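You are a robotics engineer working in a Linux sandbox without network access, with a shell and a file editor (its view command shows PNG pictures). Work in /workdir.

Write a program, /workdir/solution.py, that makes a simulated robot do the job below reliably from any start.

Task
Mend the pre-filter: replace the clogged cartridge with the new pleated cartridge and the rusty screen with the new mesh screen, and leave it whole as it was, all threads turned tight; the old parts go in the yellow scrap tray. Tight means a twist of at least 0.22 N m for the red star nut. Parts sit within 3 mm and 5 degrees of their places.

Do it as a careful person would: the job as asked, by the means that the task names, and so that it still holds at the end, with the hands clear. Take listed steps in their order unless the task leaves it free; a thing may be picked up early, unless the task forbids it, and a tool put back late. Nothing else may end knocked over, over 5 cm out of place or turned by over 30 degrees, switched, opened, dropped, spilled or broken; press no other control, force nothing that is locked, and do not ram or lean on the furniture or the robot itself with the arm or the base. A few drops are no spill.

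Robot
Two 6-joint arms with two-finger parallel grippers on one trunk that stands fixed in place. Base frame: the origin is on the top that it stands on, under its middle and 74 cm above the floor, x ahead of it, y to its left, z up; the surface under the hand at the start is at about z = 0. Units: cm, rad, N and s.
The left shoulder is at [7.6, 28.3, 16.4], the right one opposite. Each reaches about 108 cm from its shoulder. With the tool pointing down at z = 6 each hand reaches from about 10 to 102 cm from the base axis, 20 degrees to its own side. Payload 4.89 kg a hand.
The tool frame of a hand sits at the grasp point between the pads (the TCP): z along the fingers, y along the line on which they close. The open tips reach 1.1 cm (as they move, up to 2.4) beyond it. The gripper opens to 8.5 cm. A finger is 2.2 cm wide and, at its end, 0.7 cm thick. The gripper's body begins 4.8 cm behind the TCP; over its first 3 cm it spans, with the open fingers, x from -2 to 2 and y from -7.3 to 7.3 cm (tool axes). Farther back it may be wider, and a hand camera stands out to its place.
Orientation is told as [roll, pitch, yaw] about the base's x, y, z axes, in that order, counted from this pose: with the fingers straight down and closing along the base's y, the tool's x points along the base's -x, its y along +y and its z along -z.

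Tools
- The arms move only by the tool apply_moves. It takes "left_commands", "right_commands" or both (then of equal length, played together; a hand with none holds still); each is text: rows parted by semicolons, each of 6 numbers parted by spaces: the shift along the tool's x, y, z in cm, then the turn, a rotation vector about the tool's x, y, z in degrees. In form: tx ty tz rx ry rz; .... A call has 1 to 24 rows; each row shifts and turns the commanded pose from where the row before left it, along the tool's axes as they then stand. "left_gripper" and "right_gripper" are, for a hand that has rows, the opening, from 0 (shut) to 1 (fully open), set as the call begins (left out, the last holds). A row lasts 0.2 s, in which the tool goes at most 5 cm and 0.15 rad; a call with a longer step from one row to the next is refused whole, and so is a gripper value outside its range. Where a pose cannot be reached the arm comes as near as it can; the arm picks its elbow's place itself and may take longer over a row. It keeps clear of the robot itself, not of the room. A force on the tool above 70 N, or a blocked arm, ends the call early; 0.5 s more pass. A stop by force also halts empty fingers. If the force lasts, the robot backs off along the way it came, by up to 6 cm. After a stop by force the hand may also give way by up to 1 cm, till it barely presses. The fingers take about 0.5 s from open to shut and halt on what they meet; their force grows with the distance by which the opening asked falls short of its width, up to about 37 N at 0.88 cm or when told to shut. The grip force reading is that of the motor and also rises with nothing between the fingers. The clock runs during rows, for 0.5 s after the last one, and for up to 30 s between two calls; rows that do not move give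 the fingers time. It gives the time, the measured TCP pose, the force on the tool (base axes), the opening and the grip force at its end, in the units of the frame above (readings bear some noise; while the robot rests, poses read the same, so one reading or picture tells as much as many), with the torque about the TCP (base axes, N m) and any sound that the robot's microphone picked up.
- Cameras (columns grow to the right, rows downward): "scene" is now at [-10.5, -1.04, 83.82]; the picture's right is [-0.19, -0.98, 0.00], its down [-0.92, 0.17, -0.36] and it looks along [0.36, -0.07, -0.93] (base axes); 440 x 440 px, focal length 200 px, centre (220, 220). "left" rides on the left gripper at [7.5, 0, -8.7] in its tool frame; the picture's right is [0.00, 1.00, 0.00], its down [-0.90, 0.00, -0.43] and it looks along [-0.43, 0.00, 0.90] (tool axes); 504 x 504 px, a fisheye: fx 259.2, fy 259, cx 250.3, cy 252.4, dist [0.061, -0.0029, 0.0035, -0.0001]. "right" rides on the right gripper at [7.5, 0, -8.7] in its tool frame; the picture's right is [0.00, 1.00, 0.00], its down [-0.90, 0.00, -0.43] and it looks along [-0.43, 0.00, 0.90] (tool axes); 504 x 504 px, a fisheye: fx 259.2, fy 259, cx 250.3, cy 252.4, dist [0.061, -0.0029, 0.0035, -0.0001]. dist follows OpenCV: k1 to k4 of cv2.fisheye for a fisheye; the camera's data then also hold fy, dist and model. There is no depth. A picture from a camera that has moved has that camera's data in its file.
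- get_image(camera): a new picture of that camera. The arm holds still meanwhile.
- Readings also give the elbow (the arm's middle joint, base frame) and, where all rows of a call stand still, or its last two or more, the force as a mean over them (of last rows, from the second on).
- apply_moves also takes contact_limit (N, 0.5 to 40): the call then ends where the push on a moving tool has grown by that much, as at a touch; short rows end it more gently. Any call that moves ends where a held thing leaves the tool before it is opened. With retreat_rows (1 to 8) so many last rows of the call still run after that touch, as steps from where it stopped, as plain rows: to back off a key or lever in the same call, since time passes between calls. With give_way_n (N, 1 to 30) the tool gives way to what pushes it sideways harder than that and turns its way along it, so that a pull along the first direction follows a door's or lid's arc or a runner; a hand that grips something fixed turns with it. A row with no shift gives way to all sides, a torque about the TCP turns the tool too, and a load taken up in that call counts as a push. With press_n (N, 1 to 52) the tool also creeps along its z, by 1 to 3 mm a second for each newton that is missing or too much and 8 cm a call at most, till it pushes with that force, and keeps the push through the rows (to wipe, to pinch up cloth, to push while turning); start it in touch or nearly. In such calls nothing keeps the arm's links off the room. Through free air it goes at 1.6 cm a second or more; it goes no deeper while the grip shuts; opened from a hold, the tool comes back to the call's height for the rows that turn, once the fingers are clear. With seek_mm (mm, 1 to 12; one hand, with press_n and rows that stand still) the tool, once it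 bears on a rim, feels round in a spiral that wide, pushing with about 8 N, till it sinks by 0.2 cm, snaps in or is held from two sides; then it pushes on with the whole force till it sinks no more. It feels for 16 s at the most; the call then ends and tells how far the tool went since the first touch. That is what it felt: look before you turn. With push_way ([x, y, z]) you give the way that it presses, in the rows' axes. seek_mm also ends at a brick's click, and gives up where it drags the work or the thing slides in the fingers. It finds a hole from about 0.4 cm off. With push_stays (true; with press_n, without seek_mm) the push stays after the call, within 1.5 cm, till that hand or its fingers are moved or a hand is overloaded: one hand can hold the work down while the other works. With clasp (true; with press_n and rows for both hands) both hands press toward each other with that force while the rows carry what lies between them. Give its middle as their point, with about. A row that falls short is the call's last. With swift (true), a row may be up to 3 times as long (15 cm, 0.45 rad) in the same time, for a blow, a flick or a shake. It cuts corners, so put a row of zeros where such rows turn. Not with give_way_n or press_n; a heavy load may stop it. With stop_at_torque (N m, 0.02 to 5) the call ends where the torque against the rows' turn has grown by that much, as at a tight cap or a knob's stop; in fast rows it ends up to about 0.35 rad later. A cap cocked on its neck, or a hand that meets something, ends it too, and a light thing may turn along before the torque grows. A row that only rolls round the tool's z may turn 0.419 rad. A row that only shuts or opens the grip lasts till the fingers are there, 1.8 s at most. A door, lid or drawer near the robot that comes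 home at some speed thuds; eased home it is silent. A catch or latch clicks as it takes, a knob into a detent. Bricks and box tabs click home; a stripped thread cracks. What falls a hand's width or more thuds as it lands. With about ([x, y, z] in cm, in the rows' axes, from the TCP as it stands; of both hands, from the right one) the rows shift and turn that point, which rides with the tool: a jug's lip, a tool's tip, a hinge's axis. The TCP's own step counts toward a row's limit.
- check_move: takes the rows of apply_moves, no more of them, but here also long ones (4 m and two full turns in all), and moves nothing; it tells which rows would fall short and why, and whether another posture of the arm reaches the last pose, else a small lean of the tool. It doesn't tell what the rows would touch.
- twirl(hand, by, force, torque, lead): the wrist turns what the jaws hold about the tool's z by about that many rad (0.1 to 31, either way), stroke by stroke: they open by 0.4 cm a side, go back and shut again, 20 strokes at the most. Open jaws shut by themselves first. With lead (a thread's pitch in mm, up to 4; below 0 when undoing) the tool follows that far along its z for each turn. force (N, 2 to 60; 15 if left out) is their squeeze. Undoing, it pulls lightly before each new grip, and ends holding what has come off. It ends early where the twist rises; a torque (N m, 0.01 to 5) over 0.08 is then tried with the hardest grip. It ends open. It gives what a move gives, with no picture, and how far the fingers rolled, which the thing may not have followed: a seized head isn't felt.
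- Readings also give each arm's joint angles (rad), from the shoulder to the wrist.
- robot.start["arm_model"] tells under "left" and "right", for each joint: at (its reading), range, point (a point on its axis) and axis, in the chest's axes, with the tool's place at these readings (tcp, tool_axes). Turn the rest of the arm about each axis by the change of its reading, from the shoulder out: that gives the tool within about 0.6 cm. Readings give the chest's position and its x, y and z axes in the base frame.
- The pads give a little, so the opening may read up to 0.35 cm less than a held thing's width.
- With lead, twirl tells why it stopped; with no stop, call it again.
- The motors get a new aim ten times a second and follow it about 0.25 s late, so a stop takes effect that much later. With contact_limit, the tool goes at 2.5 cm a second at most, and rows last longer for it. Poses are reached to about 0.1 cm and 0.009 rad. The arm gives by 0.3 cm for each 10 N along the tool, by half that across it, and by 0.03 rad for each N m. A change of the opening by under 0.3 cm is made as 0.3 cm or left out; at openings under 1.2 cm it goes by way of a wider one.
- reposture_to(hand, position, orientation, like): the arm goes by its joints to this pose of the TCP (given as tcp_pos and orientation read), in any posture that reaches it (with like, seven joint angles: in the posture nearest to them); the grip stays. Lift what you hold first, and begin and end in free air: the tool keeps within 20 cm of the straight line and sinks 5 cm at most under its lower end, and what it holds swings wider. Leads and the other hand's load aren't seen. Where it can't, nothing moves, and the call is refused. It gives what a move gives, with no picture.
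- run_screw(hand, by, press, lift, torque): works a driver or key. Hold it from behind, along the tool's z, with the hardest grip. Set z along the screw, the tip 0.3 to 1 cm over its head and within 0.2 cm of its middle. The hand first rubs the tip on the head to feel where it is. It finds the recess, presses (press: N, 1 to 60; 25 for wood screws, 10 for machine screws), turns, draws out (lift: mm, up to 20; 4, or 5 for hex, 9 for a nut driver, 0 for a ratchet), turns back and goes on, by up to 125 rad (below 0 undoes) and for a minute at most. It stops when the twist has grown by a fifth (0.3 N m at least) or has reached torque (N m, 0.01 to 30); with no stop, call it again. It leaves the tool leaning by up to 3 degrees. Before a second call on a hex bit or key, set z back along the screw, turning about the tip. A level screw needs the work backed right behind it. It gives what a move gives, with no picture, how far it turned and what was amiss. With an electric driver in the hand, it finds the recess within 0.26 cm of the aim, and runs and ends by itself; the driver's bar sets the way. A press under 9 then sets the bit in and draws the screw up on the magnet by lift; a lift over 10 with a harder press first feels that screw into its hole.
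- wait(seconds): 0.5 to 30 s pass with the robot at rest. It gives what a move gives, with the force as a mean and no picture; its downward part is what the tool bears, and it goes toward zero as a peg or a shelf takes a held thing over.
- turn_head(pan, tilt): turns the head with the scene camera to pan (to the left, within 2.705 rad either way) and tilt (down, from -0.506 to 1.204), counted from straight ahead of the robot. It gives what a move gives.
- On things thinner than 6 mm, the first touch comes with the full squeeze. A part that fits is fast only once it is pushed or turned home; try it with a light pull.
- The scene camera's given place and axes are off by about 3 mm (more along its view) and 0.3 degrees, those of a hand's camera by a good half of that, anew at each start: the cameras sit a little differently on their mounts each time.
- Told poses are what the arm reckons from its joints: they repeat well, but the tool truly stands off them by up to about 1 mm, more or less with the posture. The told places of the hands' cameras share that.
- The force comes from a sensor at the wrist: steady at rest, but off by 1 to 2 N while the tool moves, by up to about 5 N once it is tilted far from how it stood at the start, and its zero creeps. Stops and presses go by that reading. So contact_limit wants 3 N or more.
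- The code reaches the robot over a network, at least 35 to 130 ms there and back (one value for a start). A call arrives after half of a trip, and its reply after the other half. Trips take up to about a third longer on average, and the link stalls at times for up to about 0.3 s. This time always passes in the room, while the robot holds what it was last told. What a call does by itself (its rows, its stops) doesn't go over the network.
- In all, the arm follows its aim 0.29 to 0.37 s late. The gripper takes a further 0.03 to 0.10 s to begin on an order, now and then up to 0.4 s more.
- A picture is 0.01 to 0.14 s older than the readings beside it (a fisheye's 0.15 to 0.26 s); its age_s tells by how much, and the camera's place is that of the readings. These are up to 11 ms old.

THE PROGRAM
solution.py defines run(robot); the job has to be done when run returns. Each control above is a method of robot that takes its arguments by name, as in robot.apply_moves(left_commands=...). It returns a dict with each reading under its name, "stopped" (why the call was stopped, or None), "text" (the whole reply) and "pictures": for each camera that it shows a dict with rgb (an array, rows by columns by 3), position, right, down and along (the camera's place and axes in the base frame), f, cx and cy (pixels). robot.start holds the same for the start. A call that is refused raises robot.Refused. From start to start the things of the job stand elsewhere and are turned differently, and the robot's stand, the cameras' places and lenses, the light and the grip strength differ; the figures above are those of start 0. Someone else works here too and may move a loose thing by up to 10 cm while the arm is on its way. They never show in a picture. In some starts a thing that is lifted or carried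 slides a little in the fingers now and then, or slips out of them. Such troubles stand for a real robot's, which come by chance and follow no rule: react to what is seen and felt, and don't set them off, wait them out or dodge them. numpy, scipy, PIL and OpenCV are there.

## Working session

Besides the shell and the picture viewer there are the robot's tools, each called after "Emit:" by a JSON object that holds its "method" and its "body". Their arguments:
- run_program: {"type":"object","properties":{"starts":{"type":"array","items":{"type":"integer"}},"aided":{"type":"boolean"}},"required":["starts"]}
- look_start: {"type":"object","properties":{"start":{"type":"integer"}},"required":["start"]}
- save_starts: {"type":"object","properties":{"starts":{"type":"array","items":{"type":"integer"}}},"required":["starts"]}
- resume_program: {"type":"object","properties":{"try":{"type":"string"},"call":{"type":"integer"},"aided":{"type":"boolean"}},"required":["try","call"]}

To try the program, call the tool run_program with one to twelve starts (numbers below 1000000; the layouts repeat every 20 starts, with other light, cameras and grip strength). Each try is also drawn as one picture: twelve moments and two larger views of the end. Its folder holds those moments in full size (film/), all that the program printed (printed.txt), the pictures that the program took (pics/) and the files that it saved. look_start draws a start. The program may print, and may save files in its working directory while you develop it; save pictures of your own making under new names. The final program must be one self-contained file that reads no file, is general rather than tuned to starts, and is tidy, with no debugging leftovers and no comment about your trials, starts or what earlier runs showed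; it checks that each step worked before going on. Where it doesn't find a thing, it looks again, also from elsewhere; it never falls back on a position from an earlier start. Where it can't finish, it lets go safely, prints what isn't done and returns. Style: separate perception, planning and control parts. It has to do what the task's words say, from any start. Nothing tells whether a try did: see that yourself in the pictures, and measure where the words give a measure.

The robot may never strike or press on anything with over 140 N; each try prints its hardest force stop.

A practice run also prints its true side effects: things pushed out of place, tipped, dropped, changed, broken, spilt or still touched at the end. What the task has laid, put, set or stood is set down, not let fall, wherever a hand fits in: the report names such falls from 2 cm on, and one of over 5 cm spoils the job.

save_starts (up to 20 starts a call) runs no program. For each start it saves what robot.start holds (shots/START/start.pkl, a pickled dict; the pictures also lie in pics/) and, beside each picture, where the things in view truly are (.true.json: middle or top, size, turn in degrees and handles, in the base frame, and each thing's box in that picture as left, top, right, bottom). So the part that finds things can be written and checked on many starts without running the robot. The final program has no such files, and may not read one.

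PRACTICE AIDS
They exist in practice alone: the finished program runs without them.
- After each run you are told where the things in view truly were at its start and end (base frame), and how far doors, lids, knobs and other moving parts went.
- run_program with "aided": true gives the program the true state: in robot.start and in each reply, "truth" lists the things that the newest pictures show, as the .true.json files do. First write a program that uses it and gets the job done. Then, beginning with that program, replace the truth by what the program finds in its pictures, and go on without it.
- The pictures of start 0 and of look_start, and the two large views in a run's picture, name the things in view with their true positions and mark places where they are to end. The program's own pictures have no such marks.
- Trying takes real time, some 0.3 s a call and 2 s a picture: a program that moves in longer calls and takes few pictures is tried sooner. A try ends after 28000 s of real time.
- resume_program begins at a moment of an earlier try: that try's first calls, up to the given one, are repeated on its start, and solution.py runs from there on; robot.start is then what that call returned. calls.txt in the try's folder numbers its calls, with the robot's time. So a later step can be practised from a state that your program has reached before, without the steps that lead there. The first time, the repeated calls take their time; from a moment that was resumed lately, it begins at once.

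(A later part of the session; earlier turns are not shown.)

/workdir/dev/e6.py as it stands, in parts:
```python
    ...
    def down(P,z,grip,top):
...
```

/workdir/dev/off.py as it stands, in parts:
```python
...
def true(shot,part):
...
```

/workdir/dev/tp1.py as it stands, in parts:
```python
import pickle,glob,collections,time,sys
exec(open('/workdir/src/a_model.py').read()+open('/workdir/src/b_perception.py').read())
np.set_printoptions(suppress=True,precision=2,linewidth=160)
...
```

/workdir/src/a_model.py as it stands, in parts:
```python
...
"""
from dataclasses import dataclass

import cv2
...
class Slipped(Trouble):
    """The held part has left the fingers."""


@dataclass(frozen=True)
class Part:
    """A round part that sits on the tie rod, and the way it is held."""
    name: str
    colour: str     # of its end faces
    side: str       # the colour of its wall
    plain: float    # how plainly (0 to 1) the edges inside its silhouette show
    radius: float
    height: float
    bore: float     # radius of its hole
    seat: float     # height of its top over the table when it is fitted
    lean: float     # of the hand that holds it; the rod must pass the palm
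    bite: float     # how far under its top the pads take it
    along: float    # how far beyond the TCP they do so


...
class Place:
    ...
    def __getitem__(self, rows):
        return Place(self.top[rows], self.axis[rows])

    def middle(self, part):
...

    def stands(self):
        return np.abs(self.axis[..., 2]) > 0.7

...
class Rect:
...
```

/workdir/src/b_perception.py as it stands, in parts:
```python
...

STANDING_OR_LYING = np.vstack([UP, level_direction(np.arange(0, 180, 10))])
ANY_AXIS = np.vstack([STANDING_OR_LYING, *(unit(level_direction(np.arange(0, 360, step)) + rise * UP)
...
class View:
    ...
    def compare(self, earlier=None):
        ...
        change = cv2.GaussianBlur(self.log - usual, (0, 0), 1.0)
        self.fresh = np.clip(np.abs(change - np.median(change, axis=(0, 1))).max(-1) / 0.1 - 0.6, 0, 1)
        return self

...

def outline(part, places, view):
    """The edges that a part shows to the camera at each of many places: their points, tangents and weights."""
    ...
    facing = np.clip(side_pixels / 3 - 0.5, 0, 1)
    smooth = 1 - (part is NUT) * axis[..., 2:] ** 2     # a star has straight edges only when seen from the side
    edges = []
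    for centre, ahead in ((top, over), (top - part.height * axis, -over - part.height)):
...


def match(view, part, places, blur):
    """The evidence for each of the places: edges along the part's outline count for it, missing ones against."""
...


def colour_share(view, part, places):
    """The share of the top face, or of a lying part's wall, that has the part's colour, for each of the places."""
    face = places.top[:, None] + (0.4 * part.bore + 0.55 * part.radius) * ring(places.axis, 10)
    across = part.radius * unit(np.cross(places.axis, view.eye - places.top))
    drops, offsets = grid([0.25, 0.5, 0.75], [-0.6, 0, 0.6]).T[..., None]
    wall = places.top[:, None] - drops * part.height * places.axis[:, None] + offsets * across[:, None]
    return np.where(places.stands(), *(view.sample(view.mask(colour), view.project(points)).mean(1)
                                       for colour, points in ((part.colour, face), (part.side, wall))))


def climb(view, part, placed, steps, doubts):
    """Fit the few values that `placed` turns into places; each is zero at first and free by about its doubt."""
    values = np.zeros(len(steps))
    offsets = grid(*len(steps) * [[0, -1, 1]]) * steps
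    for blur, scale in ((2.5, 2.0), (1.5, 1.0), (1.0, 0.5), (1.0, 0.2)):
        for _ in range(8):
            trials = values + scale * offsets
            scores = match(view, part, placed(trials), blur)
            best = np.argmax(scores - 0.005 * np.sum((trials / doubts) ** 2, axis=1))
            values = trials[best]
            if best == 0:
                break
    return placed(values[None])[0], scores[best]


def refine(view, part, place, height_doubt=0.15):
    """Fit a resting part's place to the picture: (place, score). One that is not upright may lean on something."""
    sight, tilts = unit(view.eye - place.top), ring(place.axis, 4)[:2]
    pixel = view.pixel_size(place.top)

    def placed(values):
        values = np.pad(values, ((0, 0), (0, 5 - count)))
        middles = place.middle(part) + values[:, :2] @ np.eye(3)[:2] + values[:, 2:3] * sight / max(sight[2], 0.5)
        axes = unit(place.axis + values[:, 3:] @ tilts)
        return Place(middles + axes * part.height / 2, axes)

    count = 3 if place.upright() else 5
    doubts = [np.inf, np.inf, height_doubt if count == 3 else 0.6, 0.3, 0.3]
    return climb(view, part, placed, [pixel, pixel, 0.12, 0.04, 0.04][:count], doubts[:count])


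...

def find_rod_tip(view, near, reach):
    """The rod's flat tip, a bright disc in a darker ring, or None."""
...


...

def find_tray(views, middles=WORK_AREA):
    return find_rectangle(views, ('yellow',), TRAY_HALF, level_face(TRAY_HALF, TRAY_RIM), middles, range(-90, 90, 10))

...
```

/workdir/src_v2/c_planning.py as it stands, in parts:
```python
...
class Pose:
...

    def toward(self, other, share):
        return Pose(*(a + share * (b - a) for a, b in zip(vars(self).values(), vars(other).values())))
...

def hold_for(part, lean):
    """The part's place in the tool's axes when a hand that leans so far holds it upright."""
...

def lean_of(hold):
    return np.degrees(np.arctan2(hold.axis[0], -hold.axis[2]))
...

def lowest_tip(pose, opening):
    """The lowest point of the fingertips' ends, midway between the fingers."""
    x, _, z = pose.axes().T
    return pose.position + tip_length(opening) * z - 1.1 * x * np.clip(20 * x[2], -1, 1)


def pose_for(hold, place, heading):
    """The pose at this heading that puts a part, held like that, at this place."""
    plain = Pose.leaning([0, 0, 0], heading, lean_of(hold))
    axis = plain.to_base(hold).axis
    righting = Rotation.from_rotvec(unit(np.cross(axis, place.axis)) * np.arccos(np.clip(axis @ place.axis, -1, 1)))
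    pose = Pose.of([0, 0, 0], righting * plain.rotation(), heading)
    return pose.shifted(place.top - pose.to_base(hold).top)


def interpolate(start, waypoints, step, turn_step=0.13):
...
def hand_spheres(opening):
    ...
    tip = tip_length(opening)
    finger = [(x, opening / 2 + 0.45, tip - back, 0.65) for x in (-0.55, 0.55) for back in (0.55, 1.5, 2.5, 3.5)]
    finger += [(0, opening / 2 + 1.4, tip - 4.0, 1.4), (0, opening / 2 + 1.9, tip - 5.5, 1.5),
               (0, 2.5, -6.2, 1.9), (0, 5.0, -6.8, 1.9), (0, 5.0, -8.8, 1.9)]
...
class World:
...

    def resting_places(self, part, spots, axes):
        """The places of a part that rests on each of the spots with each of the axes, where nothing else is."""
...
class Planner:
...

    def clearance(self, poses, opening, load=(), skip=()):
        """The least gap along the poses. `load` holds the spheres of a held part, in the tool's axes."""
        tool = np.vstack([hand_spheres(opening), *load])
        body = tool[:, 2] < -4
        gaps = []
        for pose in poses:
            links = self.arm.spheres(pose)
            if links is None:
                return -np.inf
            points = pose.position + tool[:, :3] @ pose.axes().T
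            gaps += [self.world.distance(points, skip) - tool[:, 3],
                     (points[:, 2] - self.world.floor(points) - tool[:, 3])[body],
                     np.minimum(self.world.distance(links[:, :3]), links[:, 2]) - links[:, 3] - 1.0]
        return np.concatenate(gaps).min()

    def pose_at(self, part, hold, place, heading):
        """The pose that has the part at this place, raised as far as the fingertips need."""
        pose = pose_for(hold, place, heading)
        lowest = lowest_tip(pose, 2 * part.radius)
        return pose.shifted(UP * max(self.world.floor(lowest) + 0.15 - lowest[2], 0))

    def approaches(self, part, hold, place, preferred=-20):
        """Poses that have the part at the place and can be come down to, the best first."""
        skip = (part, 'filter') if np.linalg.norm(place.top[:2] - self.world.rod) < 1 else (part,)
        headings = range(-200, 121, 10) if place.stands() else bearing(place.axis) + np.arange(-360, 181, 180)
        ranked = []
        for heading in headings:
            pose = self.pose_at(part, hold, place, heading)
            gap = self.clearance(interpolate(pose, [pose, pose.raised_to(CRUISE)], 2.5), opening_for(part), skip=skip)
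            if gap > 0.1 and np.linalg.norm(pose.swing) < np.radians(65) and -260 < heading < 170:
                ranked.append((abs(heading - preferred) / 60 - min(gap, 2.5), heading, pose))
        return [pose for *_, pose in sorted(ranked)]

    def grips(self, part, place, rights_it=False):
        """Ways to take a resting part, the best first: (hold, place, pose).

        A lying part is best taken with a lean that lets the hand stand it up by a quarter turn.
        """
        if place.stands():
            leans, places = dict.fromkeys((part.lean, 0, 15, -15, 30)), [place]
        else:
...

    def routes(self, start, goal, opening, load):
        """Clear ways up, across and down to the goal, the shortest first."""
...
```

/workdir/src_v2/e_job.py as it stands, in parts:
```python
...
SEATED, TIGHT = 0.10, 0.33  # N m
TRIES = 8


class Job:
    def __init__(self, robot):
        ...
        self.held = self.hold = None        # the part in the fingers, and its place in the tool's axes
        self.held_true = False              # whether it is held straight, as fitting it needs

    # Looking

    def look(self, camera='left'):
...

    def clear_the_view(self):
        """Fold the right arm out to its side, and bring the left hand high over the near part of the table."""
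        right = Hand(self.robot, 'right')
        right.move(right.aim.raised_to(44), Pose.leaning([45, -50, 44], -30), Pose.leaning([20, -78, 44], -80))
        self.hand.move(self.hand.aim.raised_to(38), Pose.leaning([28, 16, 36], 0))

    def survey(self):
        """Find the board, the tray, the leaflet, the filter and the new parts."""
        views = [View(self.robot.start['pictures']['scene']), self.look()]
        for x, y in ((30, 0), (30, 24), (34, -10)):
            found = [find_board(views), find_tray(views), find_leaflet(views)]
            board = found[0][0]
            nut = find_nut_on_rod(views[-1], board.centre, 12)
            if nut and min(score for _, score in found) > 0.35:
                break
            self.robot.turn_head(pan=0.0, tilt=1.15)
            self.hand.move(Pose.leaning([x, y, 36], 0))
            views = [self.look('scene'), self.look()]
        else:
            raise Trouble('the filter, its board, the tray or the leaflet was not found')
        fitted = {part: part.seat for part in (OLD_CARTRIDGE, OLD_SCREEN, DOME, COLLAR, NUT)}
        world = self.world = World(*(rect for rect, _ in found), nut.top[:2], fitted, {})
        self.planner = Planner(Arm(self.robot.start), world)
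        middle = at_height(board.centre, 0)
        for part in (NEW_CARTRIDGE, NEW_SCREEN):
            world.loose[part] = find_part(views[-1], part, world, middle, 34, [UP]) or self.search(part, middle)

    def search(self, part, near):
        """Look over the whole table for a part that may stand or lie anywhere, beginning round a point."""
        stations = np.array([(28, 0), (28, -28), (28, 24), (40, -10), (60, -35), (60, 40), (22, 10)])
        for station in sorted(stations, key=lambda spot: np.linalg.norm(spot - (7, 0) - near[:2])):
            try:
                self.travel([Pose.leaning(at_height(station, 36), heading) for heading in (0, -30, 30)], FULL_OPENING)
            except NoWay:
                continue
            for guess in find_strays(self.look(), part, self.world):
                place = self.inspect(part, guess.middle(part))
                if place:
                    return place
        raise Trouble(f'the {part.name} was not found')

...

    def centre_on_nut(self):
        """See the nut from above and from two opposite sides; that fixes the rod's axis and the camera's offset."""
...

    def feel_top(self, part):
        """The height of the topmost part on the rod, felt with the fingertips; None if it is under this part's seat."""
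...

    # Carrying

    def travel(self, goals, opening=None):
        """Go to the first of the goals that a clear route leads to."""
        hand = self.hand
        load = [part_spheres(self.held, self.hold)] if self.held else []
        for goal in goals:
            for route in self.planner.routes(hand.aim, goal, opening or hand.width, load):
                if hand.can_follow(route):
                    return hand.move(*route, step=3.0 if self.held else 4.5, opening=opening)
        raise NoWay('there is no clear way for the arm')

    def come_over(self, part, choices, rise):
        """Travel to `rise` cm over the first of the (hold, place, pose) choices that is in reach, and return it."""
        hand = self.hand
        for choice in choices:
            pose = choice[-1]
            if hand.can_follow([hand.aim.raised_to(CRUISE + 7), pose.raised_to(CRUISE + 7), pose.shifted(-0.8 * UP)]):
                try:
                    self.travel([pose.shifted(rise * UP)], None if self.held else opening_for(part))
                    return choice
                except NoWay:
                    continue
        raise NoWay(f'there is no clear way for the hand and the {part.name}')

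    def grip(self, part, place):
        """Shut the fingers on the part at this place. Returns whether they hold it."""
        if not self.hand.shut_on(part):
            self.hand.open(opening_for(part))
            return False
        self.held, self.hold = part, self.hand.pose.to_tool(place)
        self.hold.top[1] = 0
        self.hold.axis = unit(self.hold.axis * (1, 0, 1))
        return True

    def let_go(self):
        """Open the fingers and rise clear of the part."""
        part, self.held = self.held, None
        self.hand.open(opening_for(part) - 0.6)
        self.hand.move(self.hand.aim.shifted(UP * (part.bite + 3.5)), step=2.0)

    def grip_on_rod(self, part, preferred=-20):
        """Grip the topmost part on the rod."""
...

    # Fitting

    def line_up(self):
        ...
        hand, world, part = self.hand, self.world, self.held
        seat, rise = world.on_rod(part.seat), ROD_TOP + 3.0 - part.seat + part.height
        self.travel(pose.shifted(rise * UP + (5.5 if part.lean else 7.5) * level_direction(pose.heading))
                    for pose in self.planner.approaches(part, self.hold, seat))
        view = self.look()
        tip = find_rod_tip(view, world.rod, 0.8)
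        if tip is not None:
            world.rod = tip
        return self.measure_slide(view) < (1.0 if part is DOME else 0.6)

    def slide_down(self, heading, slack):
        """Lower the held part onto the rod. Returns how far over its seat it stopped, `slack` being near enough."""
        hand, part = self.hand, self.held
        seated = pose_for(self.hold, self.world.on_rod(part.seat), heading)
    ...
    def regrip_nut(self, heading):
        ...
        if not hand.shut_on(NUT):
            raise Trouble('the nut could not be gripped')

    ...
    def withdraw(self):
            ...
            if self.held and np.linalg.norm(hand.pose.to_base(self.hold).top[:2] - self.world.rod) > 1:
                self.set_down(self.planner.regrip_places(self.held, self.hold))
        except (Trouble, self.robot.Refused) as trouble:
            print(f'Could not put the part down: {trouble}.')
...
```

```bash
cd /workdir; python - <<'E'
def sub(s, old, new):
    assert s.count(old) == 1, (s.count(old), old)
    return s.replace(old, new)
def between(s, a, b, new):
    i = s.index(a); j = s.index(b, i); return s[:i] + new + s[j:]

p='src/a_model.py'; s=open(p).read()
s=sub(s,'''    def stands(self):''','''    def flipped(self, part):
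        return Place(self.top - self.axis * part.height, -self.axis)

    def stands(self):''')
s=sub(s,'''    """The held part has left the fingers."""''','''    """The part has left the fingers, or has to be let go."""''')
s=sub(s,'''        return Place(self.top[rows], self.axis[rows])
''','''        return Place(self.top[rows], self.axis[rows])
''')
open(p,'w').write(s)

p='src/b_perception.py'; s=open(p).read()
s=between(s,"STANDING_OR_LYING =","TABLE =",'''ANY_AXIS = np.vstack([UP, level_direction(np.arange(0, 180, 12)),
                      *(unit(level_direction(np.arange(0, 360, step)) + rise * UP) for rise, step in ((2.0, 60), (0.7, 30)))])
''')
s=sub(s,".max(-1) / 0.1 - 0.6, 0, 1)",".max(-1) / 0.1 - 0.8, 0, 1)")
s=sub(s,"def outline(part, places, view):",'''def smoothness(part, places, view):
    """How well (0 to 1) circles describe the part's outline: seen from near above, the nut is a star."""
    near = view.pixel_size(places.top.mean(0)) < 0.14
    return 1 - (part is NUT and near) * places.axis[:, 2] ** 2


def outline(part, places, view):''')
s=sub(s,"    smooth = 1 - (part is NUT) * axis[..., 2:] ** 2     # a star has straight edges only when seen from the side\n","    smooth = smoothness(part, places, view)[:, None, None]\n")
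s=between(s,"def match(","def colour_share(",'''def evidence(view, part, places, blur):
    """What a view says for each of the places.

    Edges along the part's outline count for it and missing ones against; so does, in a view that has been
    compared, what is new and what is not inside the outline.
    """
    points, tangents, weights = outline(part, places, view)
    scores = ((view.edge_strength(points, tangents, blur) - 0.3) * weights[..., 0]).sum(1)
    scores /= 18 * part.plain + 36 * smoothness(part, places, view)
    if view.fresh is not None:
        inside = 0.8 * points[:, ::3] + 0.2 * places.middle(part)[:, None]
        scores += 0.6 * (view.sample(view.fresh, view.project(inside)).mean(1) - 0.85)
    return scores


def match(views, part, places, blur):
    """The evidence of the best view for each of the places; the others only add to it, as the part may be hidden there."""
    batches = [places[first:first + 2000] for first in range(0, len(places.top), 2000)]
    scores = np.sort([np.concatenate([evidence(view, part, batch, blur) for batch in batches]) for view in views], axis=0)
    return scores[-1] + np.maximum(scores[:-1], 0).sum(0)


''')
s=between(s,"def colour_share(","def find_rod_tip(",'''def colour_share(view, part, places):
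    """The share of the top face, or of a lying part's wall, that has the part's colour, for each of the places."""
    face = places.top[:, None] + (0.4 * part.bore + 0.55 * part.radius) * ring(places.axis, 9)
    across = part.radius * unit(np.cross(places.axis, view.eye - places.top))
    drops, offsets = grid([0.25, 0.5, 0.75], [-0.6, 0, 0.6]).T[..., None]
    wall = places.top[:, None] - drops * part.height * places.axis[:, None] + offsets * across[:, None]
    fresh = 1 if view.fresh is None else view.fresh
    return np.where(places.stands(), *(view.sample(fresh * view.mask(colour), view.project(points)).mean(1)
                                       for colour, points in ((part.colour, face), (part.side, wall))))


def climb(views, part, placed, steps, doubts):
    """Fit the few values that `placed` turns into places; each is zero at first and free by about its doubt."""
    values = np.zeros(len(steps))
    offsets = grid(*len(steps) * [[0, -1, 1]]) * steps
    for blur, scale in ((2.5, 2.0), (1.5, 1.0), (1.0, 0.5), (1.0, 0.2)):
        for _ in range(8):
            trials = values + scale * offsets
            scores = match(views, part, placed(trials), blur)
            best = np.argmax(scores - 0.005 * np.sum((trials / doubts) ** 2, axis=1))
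            values = trials[best]
            if best == 0:
                break
    return placed(values[None])[0], scores[best]


def refine(views, part, place, height_doubt=0.15):
    """Fit a resting part's place to the views: (place, score). One that is not upright may lean on something."""
    sight, tilts = unit(np.mean([view.eye for view in views], axis=0) - place.top), ring(place.axis, 4)[:2]
    pixel = min(view.pixel_size(place.top) for view in views)
    count = 3 if place.upright() else 5

    def placed(values):
        values = np.pad(values, ((0, 0), (0, 5 - count)))
        middles = place.middle(part) + values[:, :2] @ np.eye(3)[:2] + values[:, 2:3] * sight / max(sight[2], 0.5)
        axes = unit(place.axis + values[:, 3:] @ tilts)
        return Place(middles + axes * part.height / 2, axes)

    doubts = [np.inf, np.inf, height_doubt if count == 3 else 0.6, 0.2, 0.2]
    return climb(views, part, placed, [pixel, pixel, 0.12, 0.04, 0.04][:count], doubts[:count])


def find_among(views, part, places, count=3, least=SURE):
    """Fit the part to the views from the likeliest few of many places. Returns the best fit, or None."""
    share = np.max([colour_share(view, part, places) for view in views], axis=0)
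    places, share = places[share > 0.55], share[share > 0.55]
    if not len(share):
        return None
    scores = share * (match(views, part, places, 2.5) + 1)
    fits = []
    while len(fits) < count and scores.max() > 0:
        guess = places[scores.argmax()]
        fits.append(refine(views, part, guess))
        alike = (length(places.middle(part) - guess.middle(part)) < part.radius) & (np.abs(dot(places.axis, guess.axis)) > 0.95)
        scores[alike[:, 0]] = 0
    place, score = max(fits, key=lambda fit: fit[1] + 0.05 * fit[0].upright())
    return place if score > least else None


def spots_near(view, near, reach):
    """Points on the table round a point, as close together as the picture can tell them apart."""
    step = max(2 * view.pixel_size(near), reach / 70)
    spots = grid(around(near[0], reach, step), around(near[1], reach, step))
    return spots[np.linalg.norm(spots - near[:2], axis=1) < reach + step]


def find_standing(view, part, world, near, reach):
    """The part standing within `reach` of a point, or None."""
    return find_among([view], part, world.resting_places(part, spots_near(view, near, reach), [UP]))


def find_stray(views, part, world):
    """The part in any attitude among what is new in the compared views, or None."""
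    spots = TABLE.centre + grid(*(around(0, half, 0.5) for half in TABLE.half))
    middles = np.column_stack([spots, world.floor(spots) + part.radius])
    fresh = sum(view.sample(cv2.blur(view.fresh, (7, 7)), view.project(middles)) for view in views)
    return find_among(views, part, world.resting_places(part, spots[fresh > 0.3 * len(views)], ANY_AXIS), 8, 1.5 * SURE)


def find_nut_on_rod(view, near, reach):
    spots = spots_near(view, at_height(near, NUT.seat), reach)
    tops = np.column_stack([spots, np.full(len(spots), NUT.seat)])
    return find_among([view], NUT, Place(tops, np.broadcast_to(UP, tops.shape)))


def find_held(view, part, expected):
    """The part in the fingers, which may have slid down since it was last seen, or None."""
    ahead = unit(np.cross(view.axes[0], UP))

    def placed(values):
        return Place(expected.top - values[:, :1] * UP + values[:, 1:] * ahead, np.tile(expected.axis, (len(values), 1)))

    doubts = np.array([0.7, 0.4 if part.lean else 0.005])
    guesses = grid(np.arange(-0.3, 2.5, 0.1), around(0, 0.8, 0.1) if part.lean else [0])
    guess = guesses[np.argmax(evidence(view, part, placed(guesses), 1.5) - 0.005 * np.sum((guesses / doubts) ** 2, axis=1))]
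    place, score = climb([view], part, lambda values: placed(guess + values), [0.05, 0.03], doubts)
    return place if score > SURE / 2 else None


''')
s=sub(s,'''def find_tray(views, middles=WORK_AREA):
    return''','''def find_tray(views, near=None):
    middles = WORK_AREA if near is None else near + grid(*2 * [around(0, 12, 1.5)])
    return''')
open(p,'w').write(s)

p='src/c_planning.py'; s=open(p).read()
s=sub(s,'''    def toward(self, other, share):''','''    def way_out(self):
        """The steepest way up along which the open fingers pass what is between them."""
        across = self.axes()[:, 1]
        return unit(UP - across[2] * across)

    def backed_off(self, distance):
        """The pose so far back on the way in, which is straight down but for its last piece."""
        return self.shifted(min(distance, 4.5) * self.way_out() + max(distance - 4.5, 0) * UP)

    def toward(self, other, share):''')
s=between(s,"def hold_for(","def lean_of(",'''@dataclass
class Grip:
    """A pose of the hand round a part at a place, and how far the fingers open for it."""
    pose: Pose
    place: Place
    opening: float


def hold_for(part, lean, along=None):
    """The part's place in the tool's axes when a hand that leans so far holds it upright."""
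    axis = Pose.leaning([0, 0, 0], 0, lean).axes()[2]
    return Place((along or part.along) * UP + part.bite * axis, axis)


''')
s=between(s,"def lowest_tip(","def pose_for(",'''def lowest_tip(pose, opening):
    """The lowest point of the fingertips' ends; of level ones, that midway between the fingers."""
    x, y, z = pose.axes().T
    return (pose.position + tip_length(opening) * z - 1.1 * x * np.clip(20 * x[2], -1, 1)
            - (opening / 2 + 0.7) * y * np.clip(20 * y[2], -1, 1))


def meets_pads(part, pose, place):
    """Whether the shut fingers would have the part's widest line well between their pads."""
    hold = pose.to_tool(place)
    x, _, z = (hold.top - np.linspace(0.1, 0.9, 17)[:, None] * part.height * hold.axis).T
    return np.any((np.abs(x) < 0.9) & (z < tip_length(2 * part.radius) - 0.25))


''')
s=sub(s,'''    """The pose at this heading that puts a part, held like that, at this place."""''','''    """The pose that puts a part, held like that, at this place. The heading turns the hand about the part's axis."""''')
s=sub(s,'''    pose = Pose.of([0, 0, 0], righting * plain.rotation(), heading)
''','''    pose = Pose.of([0, 0, 0], righting * plain.rotation(), heading if place.upright() else -40)
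''')
s=sub(s,'''    finger = [(x, opening / 2 + 0.45, tip - back, 0.65) for x in (-0.55, 0.55) for back in (0.55, 1.5, 2.5, 3.5)]
''','''    finger = [(x, opening / 2 + 0.35, tip - 0.35, 0.4) for x in (-0.75, 0, 0.75)]
    finger += [(x, opening / 2 + 0.45, tip - back, 0.65) for x in (-0.55, 0.55) for back in (1.3, 2.4, 3.5)]
''')
s=sub(s,'''    def resting_places(self, part, spots, axes):''','''    def in_tray(self, part):
        return part in self.loose and self.tray.outside(self.loose[part].middle(part)) < -1.5

    def move_tray(self, tray):
        """Note a new place of the tray, and of what it holds."""
        for part in filter(self.in_tray, self.loose):
            self.loose[part].top = at_height(tray.centre + self.tray.local(self.loose[part].top) @ tray.axes(),
                                             self.loose[part].top[2])
        self.tray = tray

    def resting_places(self, part, spots, axes):''')
s=between(s,"    def clearance(","    def routes(",'''    def clearance(self, poses, opening, load=(), skip=()):
        """The least gap along the poses, or the first below zero. `load` holds a held part's spheres in the tool's axes."""
        tool = np.vstack([hand_spheres(opening), *load])
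        body = tool[:, 2] < -4
        least = np.inf
        for pose in poses:
            links = self.arm.spheres(pose)
            if links is None:
                return -np.inf
            points = pose.position + tool[:, :3] @ pose.axes().T
            least = min(least, np.min(self.world.distance(points, skip) - tool[:, 3]),
                        np.min((points[:, 2] - self.world.floor(points) - tool[:, 3])[body]),
                        np.min(np.minimum(self.world.distance(links[:, :3]), links[:, 2]) - links[:, 3] - 1.0))
            if least < 0:
                break
        return least

    def off_the_floor(self, part, pose, opening):
        """The pose, drawn back as far as the fingertips need, open or shut on the part."""
        tips = np.array([lowest_tip(pose, width) for width in (opening, 2 * part.radius)])
        return pose.shifted(pose.way_out() / pose.way_out()[2] * max(0, *(self.world.floor(tips) + 0.15 - tips[:, 2])))

    def approaches(self, part, hold, place, preferred=-20, opening=None):
        """Grips that have the part, held like that, at the place and that can be come down to, the best first."""
        opening = opening or opening_for(part)
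        skip = (part, 'filter') if np.linalg.norm(place.top[:2] - self.world.rod) < 1 else (part,)
        ranked = []
        for heading in np.arange(-220, 140, 10) + (0 if place.upright() else bearing(place.axis)):
            pose = pose_for(hold, place, heading)
            roll = np.degrees(np.arccos(pose.way_out()[2]))
            if np.linalg.norm(pose.swing) > np.radians(65) or roll > 45:
                continue
            pose = self.off_the_floor(part, pose, opening)
            entry = pose.backed_off(4.5)
            gap = self.clearance(interpolate(pose, [pose, entry, entry.raised_to(CRUISE)], 2.5), opening, skip=skip)
            if gap > 0.05:
                cost = abs(pose.heading - preferred) / 60 + roll / 12 - min(gap, 2.5)
                ranked.append((cost, heading, Grip(pose, place, opening)))
        return [grip for *_, grip in sorted(ranked)]

    def grips(self, part, place, rights_it=False):
        """Ways to take a resting part, the best first.

        One that lies is best taken with a lean that lets the hand stand it up by a quarter turn, and a dome that
        stands on its head with one that lets it be laid down. In a corner the fingers open less and go less deep.
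        """
        ends = [place, place.flipped(part)]
        if place.stands():
            leans = dict.fromkeys((part.lean, 0, 15, -15, 30)) if place.axis[2] > 0 else (40, -40)
            options = [(lean, end) for lean in leans for end in ends if end.axis[2] > 0]
        else:
            options = [(lean, end) for lean in (-35, 55, -45, 45) for end in (ends[:1] if part is DOME else ends)]
            options += [(lean, end) for lean in (() if rights_it else (90, -90, 70, -70, 50, -50)) for end in ends]
        snug = (2 * part.radius + 1.1, tip_length(2 * part.radius) - 0.4)
        for opening, along in [(opening_for(part), part.along)] + [snug] * (not rights_it):
            for lean, end in options:
                for grip in self.approaches(part, hold_for(part, lean, along), end, opening=opening):
                    if meets_pads(part, grip.pose, end):
                        yield Grip(grip.pose, place if part is DOME else end, opening)

''')
open(p,'w').write(s)

p='src/e_job.py'; s=open(p).read()
s=sub(s,"TRIES = 8\n","""NEAR_STATIONS = ((28, 18), (30, -2), (28, -22))     # where the hand's camera overlooks the work from
FAR_STATIONS = (((50, 44), (60, 30)), ((50, -44), (60, -30)))
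STATION_HEIGHT = 36.0
""")
s=sub(s,'''        self.held_true = False              # whether it is held straight, as fitting it needs
''','''        self.held_true = False              # whether it is held straight, as fitting it needs
        self.first_pictures = {}            # what each near station showed before anything was touched
        self.strays = set()                 # parts that had to be searched for and have not been held straight since
''')
s=between(s,"    def clear_the_view(","    def centre_on_nut(",'''    def clear_the_view(self):
        """Fold the right arm out to its side."""
        right = Hand(self.robot, 'right')
        right.move(right.aim.raised_to(44), Pose.leaning([45, -50, 44], -30), Pose.leaning([20, -78, 44], -80))

    def survey(self):
        """Find the board, the tray, the leaflet, the filter and the new parts."""
        views = []
        for station in NEAR_STATIONS:
            self.hand.move(self.hand.aim.raised_to(STATION_HEIGHT), Pose.leaning(at_height(station, STATION_HEIGHT), 0))
            views.append(self.look())
            self.first_pictures[station] = views[-1].picture
        overview = View(self.robot.start['pictures']['scene'])
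        for view in views:
            found = [find([overview, view]) for find in (find_board, find_tray, find_leaflet)]
            board = found[0][0]
            nut = find_nut_on_rod(view, board.centre, 12)
            if nut and min(score for _, score in found) > 0.35:
                break
            self.robot.turn_head(pan=0.0, tilt=1.15)
            overview = self.look('scene')
        else:
            raise Trouble('the filter, its board, the tray or the leaflet was not found')
        fitted = {part: part.seat for part in (OLD_CARTRIDGE, OLD_SCREEN, DOME, COLLAR, NUT)}
        self.world = World(*(rect for rect, _ in found), nut.top[:2], fitted, {})
        self.planner = Planner(Arm(self.robot.start), self.world)
        for part in (NEW_CARTRIDGE, NEW_SCREEN):
            self.world.loose[part] = find_standing_anywhere(views, part, self.world) or self.search(part, board.centre)

    def look_from(self, stations):
        """Views from high over the table, each compared with the first one from its station if there is one."""
        views = []
        for station in stations:
            with suppress(NoWay):
                self.travel([Pose.leaning(at_height(station, STATION_HEIGHT), 0)], FULL_OPENING)
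                first = self.first_pictures.get(station)
                views.append(self.look().compare(first and View(first, self.mount)))
        return views

    def search(self, part, origin):
        """Look over the whole table for a part. One that lies is taken to have toppled away from the origin."""
        self.strays.add(part)
        for stations in (NEAR_STATIONS, *FAR_STATIONS, NEAR_STATIONS):
            views = self.look_from(stations)
            place = views and (find_stray(views, part, self.world) or find_standing_anywhere(views, part, self.world))
            if place:
                ahead = UP if place.stands() else place.middle(part) - at_height(origin, part.radius)
                return place if place.axis @ ahead > 0 else place.flipped(part)
        raise Trouble(f'the {part.name} was not found')

    def look_again(self, part):
        """After a mishap, see afresh where the tray and the part are."""
        world = self.world
        views = self.look_from(NEAR_STATIONS[1:])
        if views:
            tray, score = find_tray(views, world.tray.centre)
            if score > 0.5:
                world.move_tray(tray)
        if part in world.loose:
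            world.loose[part] = self.search(part, world.loose[part].flipped(part).top)

''')
s=between(s,"    def feel_top(","    # Carrying",'''    def feel_top(self, part, top=None):
        """Feel with the fingertips for the part's top, on its seat or at this point. Returns its height, or None."""
        hand, opening = self.hand, 2.4 if part.lean else 1.5
        top = self.world.on_rod(part.seat).top if top is None else top
        pose = hand.aim.shifted(top - lowest_tip(hand.aim, opening))
        hand.move(hand.aim.raised_to(pose.position[2] + 3.2), pose.shifted(3.2 * UP), step=2.5)
        hand.open(opening)
        touched = hand.feel(pose.shifted(-0.6 * UP))
        height = lowest_tip(hand.pose, opening)[2]
        hand.move(hand.aim.shifted(1.5 * UP), step=2.5)
        return height if touched else None

    def feel_way_up(self, dome):
        """The clear dome's ends look alike, so feel whether the upper one is the closed one."""
        place = self.world.loose[dome]
        place = place if place.axis[2] > 0 else place.flipped(dome)
        self.come_over(self.planner.grips(dome, place), dome.bite + 7)
        self.world.loose[dome] = place if self.feel_top(dome, place.top) else place.flipped(dome)

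''')
s=between(s,"    def travel(","    # Fitting",'''    def travel(self, goals, opening=None):
        """Go to the first of the goals that a clear route leads to; empty fingers take this opening on the way."""
        hand = self.hand
        load, opening = ([part_spheres(self.held, self.hold)], None) if self.held else ([], opening)
        for goal in goals:
            for route in self.planner.routes(hand.aim, goal, opening or hand.width, load):
                if hand.can_follow(route):
                    return hand.move(*route, step=3.0 if self.held else 4.5, opening=opening)
        raise NoWay('there is no clear way for the arm')

    def come_over(self, grips, distance):
        """Travel to within this distance of the first of the grips that is in reach, and return that grip."""
        hand = self.hand
        for grip in grips:
            pose = grip.pose
            if hand.can_follow([hand.aim.raised_to(CRUISE + 7), pose.raised_to(CRUISE + 7), pose.shifted(-0.8 * UP)]):
                with suppress(NoWay):
                    self.travel([pose.backed_off(distance)], grip.opening)
                    return grip
        raise NoWay('there is no clear way for the hand')

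    def take_hold(self, part, grip, limit):
        """Come in the last piece of the way and shut the fingers on the part."""
        hand = self.hand
        hand.feel(grip.pose, limit, 0.5)
        if hand.pose.position[2] > grip.pose.position[2] + 0.5 or not hand.shut_on(part):
            hand.open(grip.opening)
            hand.move(hand.aim.backed_off(6), step=2.5)
            raise Trouble(f'the {part.name} could not be gripped')
        self.held, self.hold = part, hand.pose.to_tool(grip.place)
        self.hold.top[1] = 0
        self.hold.axis = unit(self.hold.axis * (1, 0, 1))

    def let_go(self):
        """Open the fingers and rise clear of the part."""
        part, self.held = self.held, None
        self.hand.open(opening_for(part) - 0.6)
        self.hand.move(self.hand.aim.backed_off(part.bite + 3.5), step=2.0)

    def grip_on_rod(self, part, preferred=-20):
        """Grip the topmost part on the rod."""
        grips = self.planner.approaches(part, hold_for(part, part.lean), self.world.on_rod(self.world.fitted[part]), preferred)
        grip = self.come_over(grips, ROD_TOP + 3.2 - part.seat + part.bite)
        self.hand.trim(grip.pose.backed_off(part.bite + 2.5))
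        self.take_hold(part, grip, 6.0)
        self.held_true = True

    def draw_off(self):
        """Lift the held part clear of the rod."""
        hand, part = self.hand, self.held
        foot = hand.pose.to_base(self.hold).top[2] - part.height
        if hand.feel(hand.aim.shifted(UP * max(ROD_TOP + 2.0 - foot, 0.1)), 15.0, 0.5):
            raise Slipped(f'the {part.name} sticks on the rod')
        self.world.fitted.pop(part, None)

    def aim_anew(self, part, grip):
        """Look at the standing part between the open fingers, and move the grip to where it is now."""
        known = grip.place if grip.place.axis[2] > 0 else grip.place.flipped(part)
        seen = find_standing(self.look(), part, self.world, known.middle(part), 1.0)
        if seen and np.linalg.norm(seen.top - known.top) < 1.2:
            pose = self.planner.off_the_floor(part, grip.pose.shifted(seen.top - known.top), grip.opening)
            return Grip(pose, seen if known is grip.place else seen.flipped(part), grip.opening)
        if part not in self.strays:
            raise Trouble(f'the {part.name} is no longer where it was')
        return grip

    def pick_up(self, part):
        """Grip a loose part where it now rests, and lift it."""
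        hand, world = self.hand, self.world
        if part is DOME and part in self.strays and world.loose[part].upright():
            self.feel_way_up(part)
        grip = self.come_over(self.planner.grips(part, world.loose[part]), part.bite + 7)
        if grip.place.upright():
            for _ in range(2):
                grip = self.aim_anew(part, grip)
                hand.move(grip.pose.backed_off(part.bite + 3), step=2.5)
        else:
            hand.move(grip.pose.backed_off(4.5), step=2.5)
        self.take_hold(part, grip, 5.0)
        del world.loose[part]
        self.held_true = (grip.place.upright() and world.on_level_ground(part, grip.place)
                          and abs(lean_of(self.hold) - part.lean) < 3)
        if self.held_true:
            self.strays.discard(part)
            seen, score = refine([self.look()], part, hand.pose.to_base(self.hold), 0.01)
            if score > SURE and np.linalg.norm(seen.top - grip.place.top) < 0.6:
                self.hold.top = hand.pose.to_tool(seen).top
        hand.move(hand.aim.backed_off(2), step=1.0)

    def carry_to(self, places):
        """Bring the held part over the first of the places that can be reached. Returns the grip that it is to end in."""
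        return self.come_over((grip for place in places for grip in self.planner.approaches(self.held, self.hold, place)), 5.5)

    def set_down(self, grip):
        """Lower the held part till it rests, let go, and see where it has come to be."""
        part, place, world = self.held, grip.place, self.world
        if not self.hand.feel(grip.pose.shifted(-2.5 * UP), 4.0, 0.4):
            raise Trouble(f'the {part.name} found nothing to rest on')
        world.loose[part] = place
        self.let_go()
        seen = place.upright() and find_standing(self.look(), part, world, place.middle(part), 1.5)
        world.loose[part] = seen or self.search(part, place.flipped(part).top)

    def put_aside(self):
        self.set_down(self.carry_to(self.planner.regrip_places(self.held, self.hold)))

    def recover(self, part):
        """Find a part that has slipped out of the fingers: on the rod, or wherever it fell."""
        hand, world = self.hand, self.world
        lost = hand.pose.to_base(self.hold).top
        self.held = None
        world.fitted.pop(part, None)
        world.loose.pop(part, None)
        hand.open(opening_for(part))
        hand.rest(3.0)
        height = self.feel_top(part) if np.linalg.norm(lost[:2] - world.rod) < 1.5 else None
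        if height is None:
            world.loose[part] = self.search(part, lost)
        else:
            world.fitted[part] = height

    def take(self, part):
        if part in self.world.loose:
            self.pick_up(part)
        elif part is NUT:
            self.unscrew_nut()
        else:
            self.grip_on_rod(part)
            self.draw_off()

    def transfer(self, part, deliver):
        """Take a part from wherever it is and deliver it; if it is badly held, slips out or is hindered, begin again."""
        mishaps = 0
        for _ in range(20):
            try:
                if not self.held:
                    self.take(part)
                if self.held_true and deliver(part):
                    return
                if self.held:
                    self.put_aside()
            except Slipped:
                self.recover(part)
            except Trouble:
                mishaps += 1
                if deliver == self.scrap and self.world.in_tray(part):
                    return
                if mishaps > 5:
                    raise
                self.look_again(part)
        raise Trouble(f'the {part.name} could not be brought to its place')

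    def park(self, part):
        self.set_down(self.carry_to(self.planner.parking_places(part)))
        return True

    def scrap(self, part):
        """Stand the held part in the tray, if that is still in its place when the hand gets there."""
        grip = self.carry_to(self.planner.tray_places(part))
        tray, score = find_tray([self.look()], self.world.tray.centre)
        if score < 0.35 or np.linalg.norm(tray.centre - self.world.tray.centre) > 1.5:
            self.look_again(part)
            grip = self.carry_to(self.planner.tray_places(part))
        self.set_down(grip)
        return self.world.in_tray(part)

''')
s=between(s,"        seat, rise = world.on_rod(part.seat)","    def slide_down(",'''        seat, rise = world.on_rod(part.seat), ROD_TOP + 3.0 - part.seat + part.height
        for preferred, reach in ((-20, 0.8), (-80, 2.5)):
            self.travel(grip.pose.shifted(rise * UP + (5.5 if part.lean else 7.5) * level_direction(grip.pose.heading))
                        for grip in self.planner.approaches(part, self.hold, seat, preferred))
            view = self.look()
            tip = find_rod_tip(view, world.rod, reach)
            if tip is not None:
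                world.rod = tip
                return self.measure_slide(view) < (1.0 if part is DOME else 0.6)
        raise Trouble('the tip of the rod was not found')

''')
s=sub(s,"            raise Trouble('the nut could not be gripped')","            raise Slipped('the nut could not be gripped')")
s=sub(s,"                self.set_down(self.planner.regrip_places(self.held, self.hold))\n        except","                self.put_aside()\n        except")
open(p,'w').write(s)

p='src/b_perception.py'; s=open(p).read()
s=sub(s,"def find_stray(",'''def find_standing_anywhere(views, part, world):
    """The part standing somewhere under the camera in one of the views, or None."""
    places = (find_standing(View(view.picture, view.mount), part, world, at_height(view.eye, 0), 34) for view in views)
    return next(filter(None, places), None)


def find_stray(''')
open(p,'w').write(s)
p='src/a_model.py'; s=open(p).read()
s=sub(s,"from dataclasses import dataclass\n","from contextlib import suppress\nfrom dataclasses import dataclass\n")
open(p,'w').write(s)
E
cat dev/tq2.py; dev/build.sh final
```

```text
exec(open('/workdir/dev/off.py').read())
import json
for st in range(20):
    start=pickle.load(open(f'/workdir/shots/{st}/start.pkl','rb'))
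    T={}
    for f in glob.glob(f'/workdir/shots/{st}/pics/*.true.json'):
        j=json.load(open(f)); j=j if isinstance(j,list) else j.get('things',j)
        T.update({t['name']:t for t in j})
    y0=T['red star nut']['centre'][1] if 'red star nut' in T else T['scrap tray']['top'][1]+19.5; lf=T['pre-filter leaflet']
    yaw=lf['yaw']+90
    w=World(Rect(np.array([17,y0]),0,BOARD_HALF),Rect(np.array([17,y0-19.5]),0,TRAY_HALF),Rect(np.array(lf['centre'][:2])-[2,0],yaw,LEAFLET_HALF),np.array([17,y0]),{},{})
    for p in (NEW_CARTRIDGE,NEW_SCREEN):
        if p.name in T: w.loose[p]=Place(np.array(T[p.name]['centre'])+UP*p.height/2,UP)
    P=Planner(Arm(start),w); out=[]; t0=time.time()
    for p in (NUT,COLLAR,DOME,OLD_SCREEN,OLD_CARTRIDGE):
        for pl in (P.tray_places(p) if p.lean else P.parking_places(p)):
            a=P.approaches(p,hold_for(p,p.lean),pl)
            if a: w.loose[p]=pl; out.append('%s(%.0f,%.0f)h%d/%d'%(p.name[:2],pl.top[0],pl.top[1]-y0,a[0].heading,len(a))); break
        else: out.append(p.name+' NONE')
    for p in (NEW_CARTRIDGE,NEW_SCREEN):
        if p in w.loose:
            g=next(P.grips(p,w.loose[p]),None); out.append('%s(%.0f,%.0f)%s'%(p.name[:2],*w.loose[p].top[:2],g and 'L%.0f h%.0f'%(lean_of(g[0]),g[2].heading)))
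            r=next(P.regrip_places(p,hold_for(p,40)),None); out.append('re%s'%(r and r.top[:2].round()))
    print(st,y0,*out,'%.1fs'%(time.time()-t0))
1394 solution.py
```

```bash
cd /workdir; python - <<'E'
p='src/e_job.py'; s=open(p).read()
old='''        pose = hand.aim.shifted(top - lowest_tip(hand.aim, opening))
'''
new='''        pose = Pose.leaning([0, 0, 0], hand.aim.heading, 5 * round(np.degrees(hand.aim.swing[1]) / 5))
        pose = pose.shifted(top - lowest_tip(pose, opening))
'''
assert old in s; open(p,'w').write(s.replace(old,new))
E
cat > dev/lay.py <<'E'
import json
def layout(st):
    start=pickle.load(open(f'/workdir/shots/{st}/start.pkl','rb')); T={}
    for f in glob.glob(f'/workdir/shots/{st}/pics/*.true.json'):
        j=json.load(open(f)); j=j if isinstance(j,list) else j.get('things',j)
        T.update({t['name']:t for t in j})
    y0=T['red star nut']['centre'][1] if 'red star nut' in T else T['scrap tray']['top'][1]+19.5; lf=T['pre-filter leaflet']
    w=World(Rect(np.array([17,y0]),0,BOARD_HALF),Rect(np.array([17,y0-19.5]),0,TRAY_HALF),Rect(np.array(lf['centre'][:2])-2*level_direction(lf['yaw']+90)[:2],lf['yaw']+90,LEAFLET_HALF),np.array([17,y0]),{},{})
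    for p in (NEW_CARTRIDGE,NEW_SCREEN):
        if p.name in T: w.loose[p]=Place(np.array(T[p.name]['centre'])+UP*p.height/2,UP)
    return w,Planner(Arm(start),w),y0
E
cat > dev/tq2.py <<'E'
exec(open('/workdir/dev/off.py').read()); exec(open('/workdir/dev/lay.py').read())
for st in range(20):
    w,P,y0=layout(st); out=[]; t0=time.time()
    for p in (NUT,COLLAR,DOME,OLD_SCREEN,OLD_CARTRIDGE):
        for pl in (P.tray_places(p) if p.lean else P.parking_places(p)):
            a=P.approaches(p,hold_for(p,p.lean),pl)
            if a: w.loose[p]=pl; out.append('%s(%.0f,%.0f)h%d'%(p.name[:2],pl.top[0],pl.top[1]-y0,a[0].pose.heading)); break
        else: out.append(p.name+' NONE')
    for p in (NEW_CARTRIDGE,NEW_SCREEN):
        if p in w.loose:
            g=next(P.grips(p,w.loose[p]),None); out.append('%s(%.0f,%.0f)%s'%(p.name[:2],*w.loose[p].top[:2],g and 'L%.0f h%.0f'%(lean_of(g.pose.to_tool(g.place)),g.pose.heading)))
    print(st,*out,'%.1fs'%(time.time()-t0))
E
cat > dev/tq3.py <<'E'
# coverage of grips for parts that have rolled till something stopped them
exec(open('/workdir/dev/off.py').read()); exec(open('/workdir/dev/lay.py').read())
from multiprocessing import Pool
from collections import Counter
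def one(seed):
    rng=np.random.default_rng(seed); w,P,y0=layout(seed%20)
    part=[NUT,COLLAR,DOME,DOME,NEW_SCREEN,NEW_CARTRIDGE][seed//20%6]
    for p in (NUT,COLLAR,DOME)[:{NUT:0,COLLAR:1,DOME:2}.get(part,3)]:
        w.loose[p]=next(pl for pl in P.parking_places(p) if P.approaches(p,hold_for(p,0),pl))
    w.loose.pop(part,None)
    def gap(pl):
        pts=pl.top-np.linspace(0,1,5)[:,None]*part.height*pl.axis
        rim=(pts[:,None]+part.radius*ring(pl.axis,24)).reshape(-1,3)
        return min(w.distance(rim).min(), (rim[:,2]-w.floor(rim)).min()+0.05)
    while True:
        b=rng.uniform(0,360); ax=level_direction(b); xy=np.array([rng.uniform(12,36),y0+rng.uniform(-15,22)])
        pls=w.resting_places(part,xy[None],[ax])
        if len(pls.top) and gap(pls[0])>0: pl=pls[0]; break
    way=np.cross(UP,ax); hit='free'
    for k in range(int(rng.uniform(0,18)/0.1)):
        n=Place(pl.top+0.1*way,ax)
        if gap(n)<0: hit='stopped'; break
        pl=n
    if hit=='stopped' and w.leaflet.outside(pl.middle(part))<part.height/2+part.radius and part.height>2:
        ax=np.r_[w.leaflet.axes()[1],0]*rng.choice([-1,1]); loc=w.leaflet.local(pl.middle(part)); hit='leaflet'
        mid=at_height(w.leaflet.centre+np.array([-LEAFLET_HALF[0]-part.radius*0.58-0.1,loc[1]])@w.leaflet.axes(),part.radius); n=Place(mid+ax*part.height/2,ax)
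        if gap(n)>-0.2: pl=n
    t0=time.time(); g=next(P.grips(part,pl),None); t=time.time()-t0
    kind='none' if g is None else ('snug' if g.opening<opening_for(part) else 'wide')+('R' if abs(lean_of(g.pose.to_tool(g.place)))<60 else 'P')
    return part.name[:4],hit,kind,t,(pl.middle(part)-[0,y0,0]).round(0)[:2],round(bearing(pl.axis))
R=Pool(2).map(one,range(240))
for k,v in sorted(Counter(r[:3] for r in R).items()): print(*k,v,end=' | ')
print('\nmax t',max(r[3] for r in R)); print([(r[0],r[1][0],*map(int,r[4]),r[5]) for r in R if r[2]=='none'])
E
python dev/tq2.py | head -20; time python dev/tq3.py
```

```text
0 st(31,-10)h-20 co(32,-18)h-20 do(32,-0)h-20 ru(14,-20)h-20 cl(20,-18)h-20 pl(29,25)L40 h-40 me(10,22)L40 h-20 2.0s
1 st(31,-10)h-20 co(31,-16)h-30 do(32,-0)h-20 ru(14,-20)h-20 cl(20,-18)h-20 pl(10,24)L40 h-20 me(22,26)L40 h-20 2.0s
2 st(31,-10)h-20 co(32,-18)h-20 do(32,-2)h-20 ru(14,-20)h-20 cl(20,-18)h-20 pl(28,23)L40 h-30 me(10,25)L40 h-20 2.0s
3 st(31,-12)h-20 co(32,-20)h-20 do(32,-2)h-20 ru(14,-20)h-20 cl(20,-18)h-20 pl(12,21)L40 h-10 me(10,11)L40 h0 2.0s
4 st(31,-10)h-20 co(32,-18)h-20 do(32,-0)h-20 ru(14,-20)h-20 cl(20,-18)h-20 pl(13,18)L40 h-20 me(28,23)L40 h-40 2.0s
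5 st(31,-12)h-20 co(31,-18)h-30 do(22,14)h-20 ru(14,-20)h-20 cl(20,-18)h-20 pl(9,6)L40 h80 me(13,15)L40 h60 2.0s
6 st(31,-10)h-20 co(32,-18)h-20 do(32,-0)h-20 ru(14,-20)h-20 cl(20,-18)h-20 pl(10,19)L40 h-20 me(28,22)L40 h-20 2.2s
7 st(31,-10)h-20 co(31,-16)h-30 do(32,-0)h-20 ru(14,-20)h-20 cl(20,-18)h-20 pl(28,23)L40 h-20 me(16,24)L40 h-20 2.1s
8 st(31,-10)h-20 co(31,-16)h-30 do(32,-0)h-20 ru(14,-20)h-20 cl(20,-18)h-20 pl(16,18)L40 h-20 me(28,20)L40 h-20 2.8s
9 st(31,-10)h-20 co(32,-18)h-20 do(32,-0)h-20 ru(14,-20)h-20 cl(20,-18)h-20 pl(10,11)L40 h10 me(17,22)L40 h-20 2.1s
10 st(31,-10)h-20 co(32,-18)h-20 do(32,-0)h-20 ru(14,-20)h-20 cl(20,-18)h-20 pl(9,14)L40 h-10 me(22,18)L40 h-20 2.2s
11 st(31,-10)h-20 co(32,-18)h-20 do(32,-2)h-20 ru(14,-20)h-20 cl(20,-18)h-20 pl(26,23)L40 h-20 me(12,24)L40 h-20 2.2s
12 st(31,-10)h-20 co(32,-18)h-20 do(32,-2)h-20 ru(14,-20)h-20 cl(20,-18)h-20 pl(13,19)L40 h-20 me(23,25)L40 h-20 2.1s
13 st(31,-10)h-20 co(32,-18)h-20 do(32,-0)h-20 ru(14,-20)h-20 cl(20,-18)h-20 pl(26,25)L40 h-30 me(12,17)L40 h-20 2.0s
14 st(31,-10)h-20 co(32,-18)h-20 do(32,-0)h-20 ru(14,-20)h-20 cl(20,-18)h-20 pl(28,22)L40 h-30 me(14,21)L40 h-20 2.1s
15 st(31,-10)h-20 co(32,-18)h-20 do(32,-2)h-20 ru(14,-20)h-20 cl(20,-18)h-20 pl(10,14)L40 h-10 me(29,20)L40 h-30 2.0s
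16 st(31,-10)h-20 co(32,-18)h-20 do(32,-0)h-20 ru(14,-20)h-20 cl(20,-18)h-20 pl(9,10)L40 h-20 me(27,16)L40 h-30 2.2s
17 st(31,-10)h-20 co(32,-18)h-20 do(32,-0)h-20 ru(14,-20)h-20 cl(20,-18)h-20 pl(28,18)L40 h-20 me(15,21)L40 h-20 2.1s
18 st(31,-10)h-20 co(32,-18)h-20 do(32,-0)h-20 ru(14,-20)h-20 cl(20,-18)h-20 pl(14,22)L40 h-20 me(29,24)L40 h-30 2.1s
19 st(31,-10)h-20 co(31,-16)h-30 do(32,-2)h-20 ru(14,-20)h-20 cl(20,-18)h-20 pl(20,14)L40 h-10 me(12,25)L40 h-20 2.0s
coll free snugP 1 | coll free wideP 2 | coll free wideR 22 | coll stopped none 8 | coll stopped wideR 7 | dome free wideP 5 | dome free wideR 18 | dome leaflet wideP 6 | dome leaflet wideR 19 | dome stopped wideP 5 | dome stopped wideR 27 | mesh free wideP 2 | mesh free wideR 17 | mesh leaflet snugR 3 | mesh leaflet wideP 1 | mesh stopped none 4 | mesh stopped wideP 5 | mesh stopped wideR 8 | plea free wideR 23 | plea leaflet wideR 2 | plea stopped none 2 | plea stopped wideP 2 | plea stopped wideR 11 | star free wideP 2 | star free wideR 22 | star stopped none 5 | star stopped snugP 2 | star stopped snugR 2 | star stopped wideR 7 | 
max t 1.3086390495300293
[('star', 's', 31, 21, 6), ('star', 's', 15, 18, 31), ('star', 's', 37, 20, -80), ('coll', 's', 14, -12, 101), ('coll', 's', 38, 4, -103), ('coll', 's', 13, 14, 122), ('coll', 's', 18, 8, 175), ('coll', 's', 25, -12, -179), ('plea', 's', 21, 16, -20), ('plea', 's', 28, 2, -137), ('star', 's', 13, 13, 138), ('star', 's', 27, 18, -11), ('coll', 's', 37, -15, -95), ('coll', 's', 13, 22, 8), ('coll', 's', 14, -4, -75), ('mesh', 's', 32, 4, -167), ('mesh', 's', 19, 9, 148), ('mesh', 's', 22, 20, -129), ('mesh', 's', 25, 18, -35)]
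real	1m51.520s
user	3m14.505s
sys	0m0.175s
```

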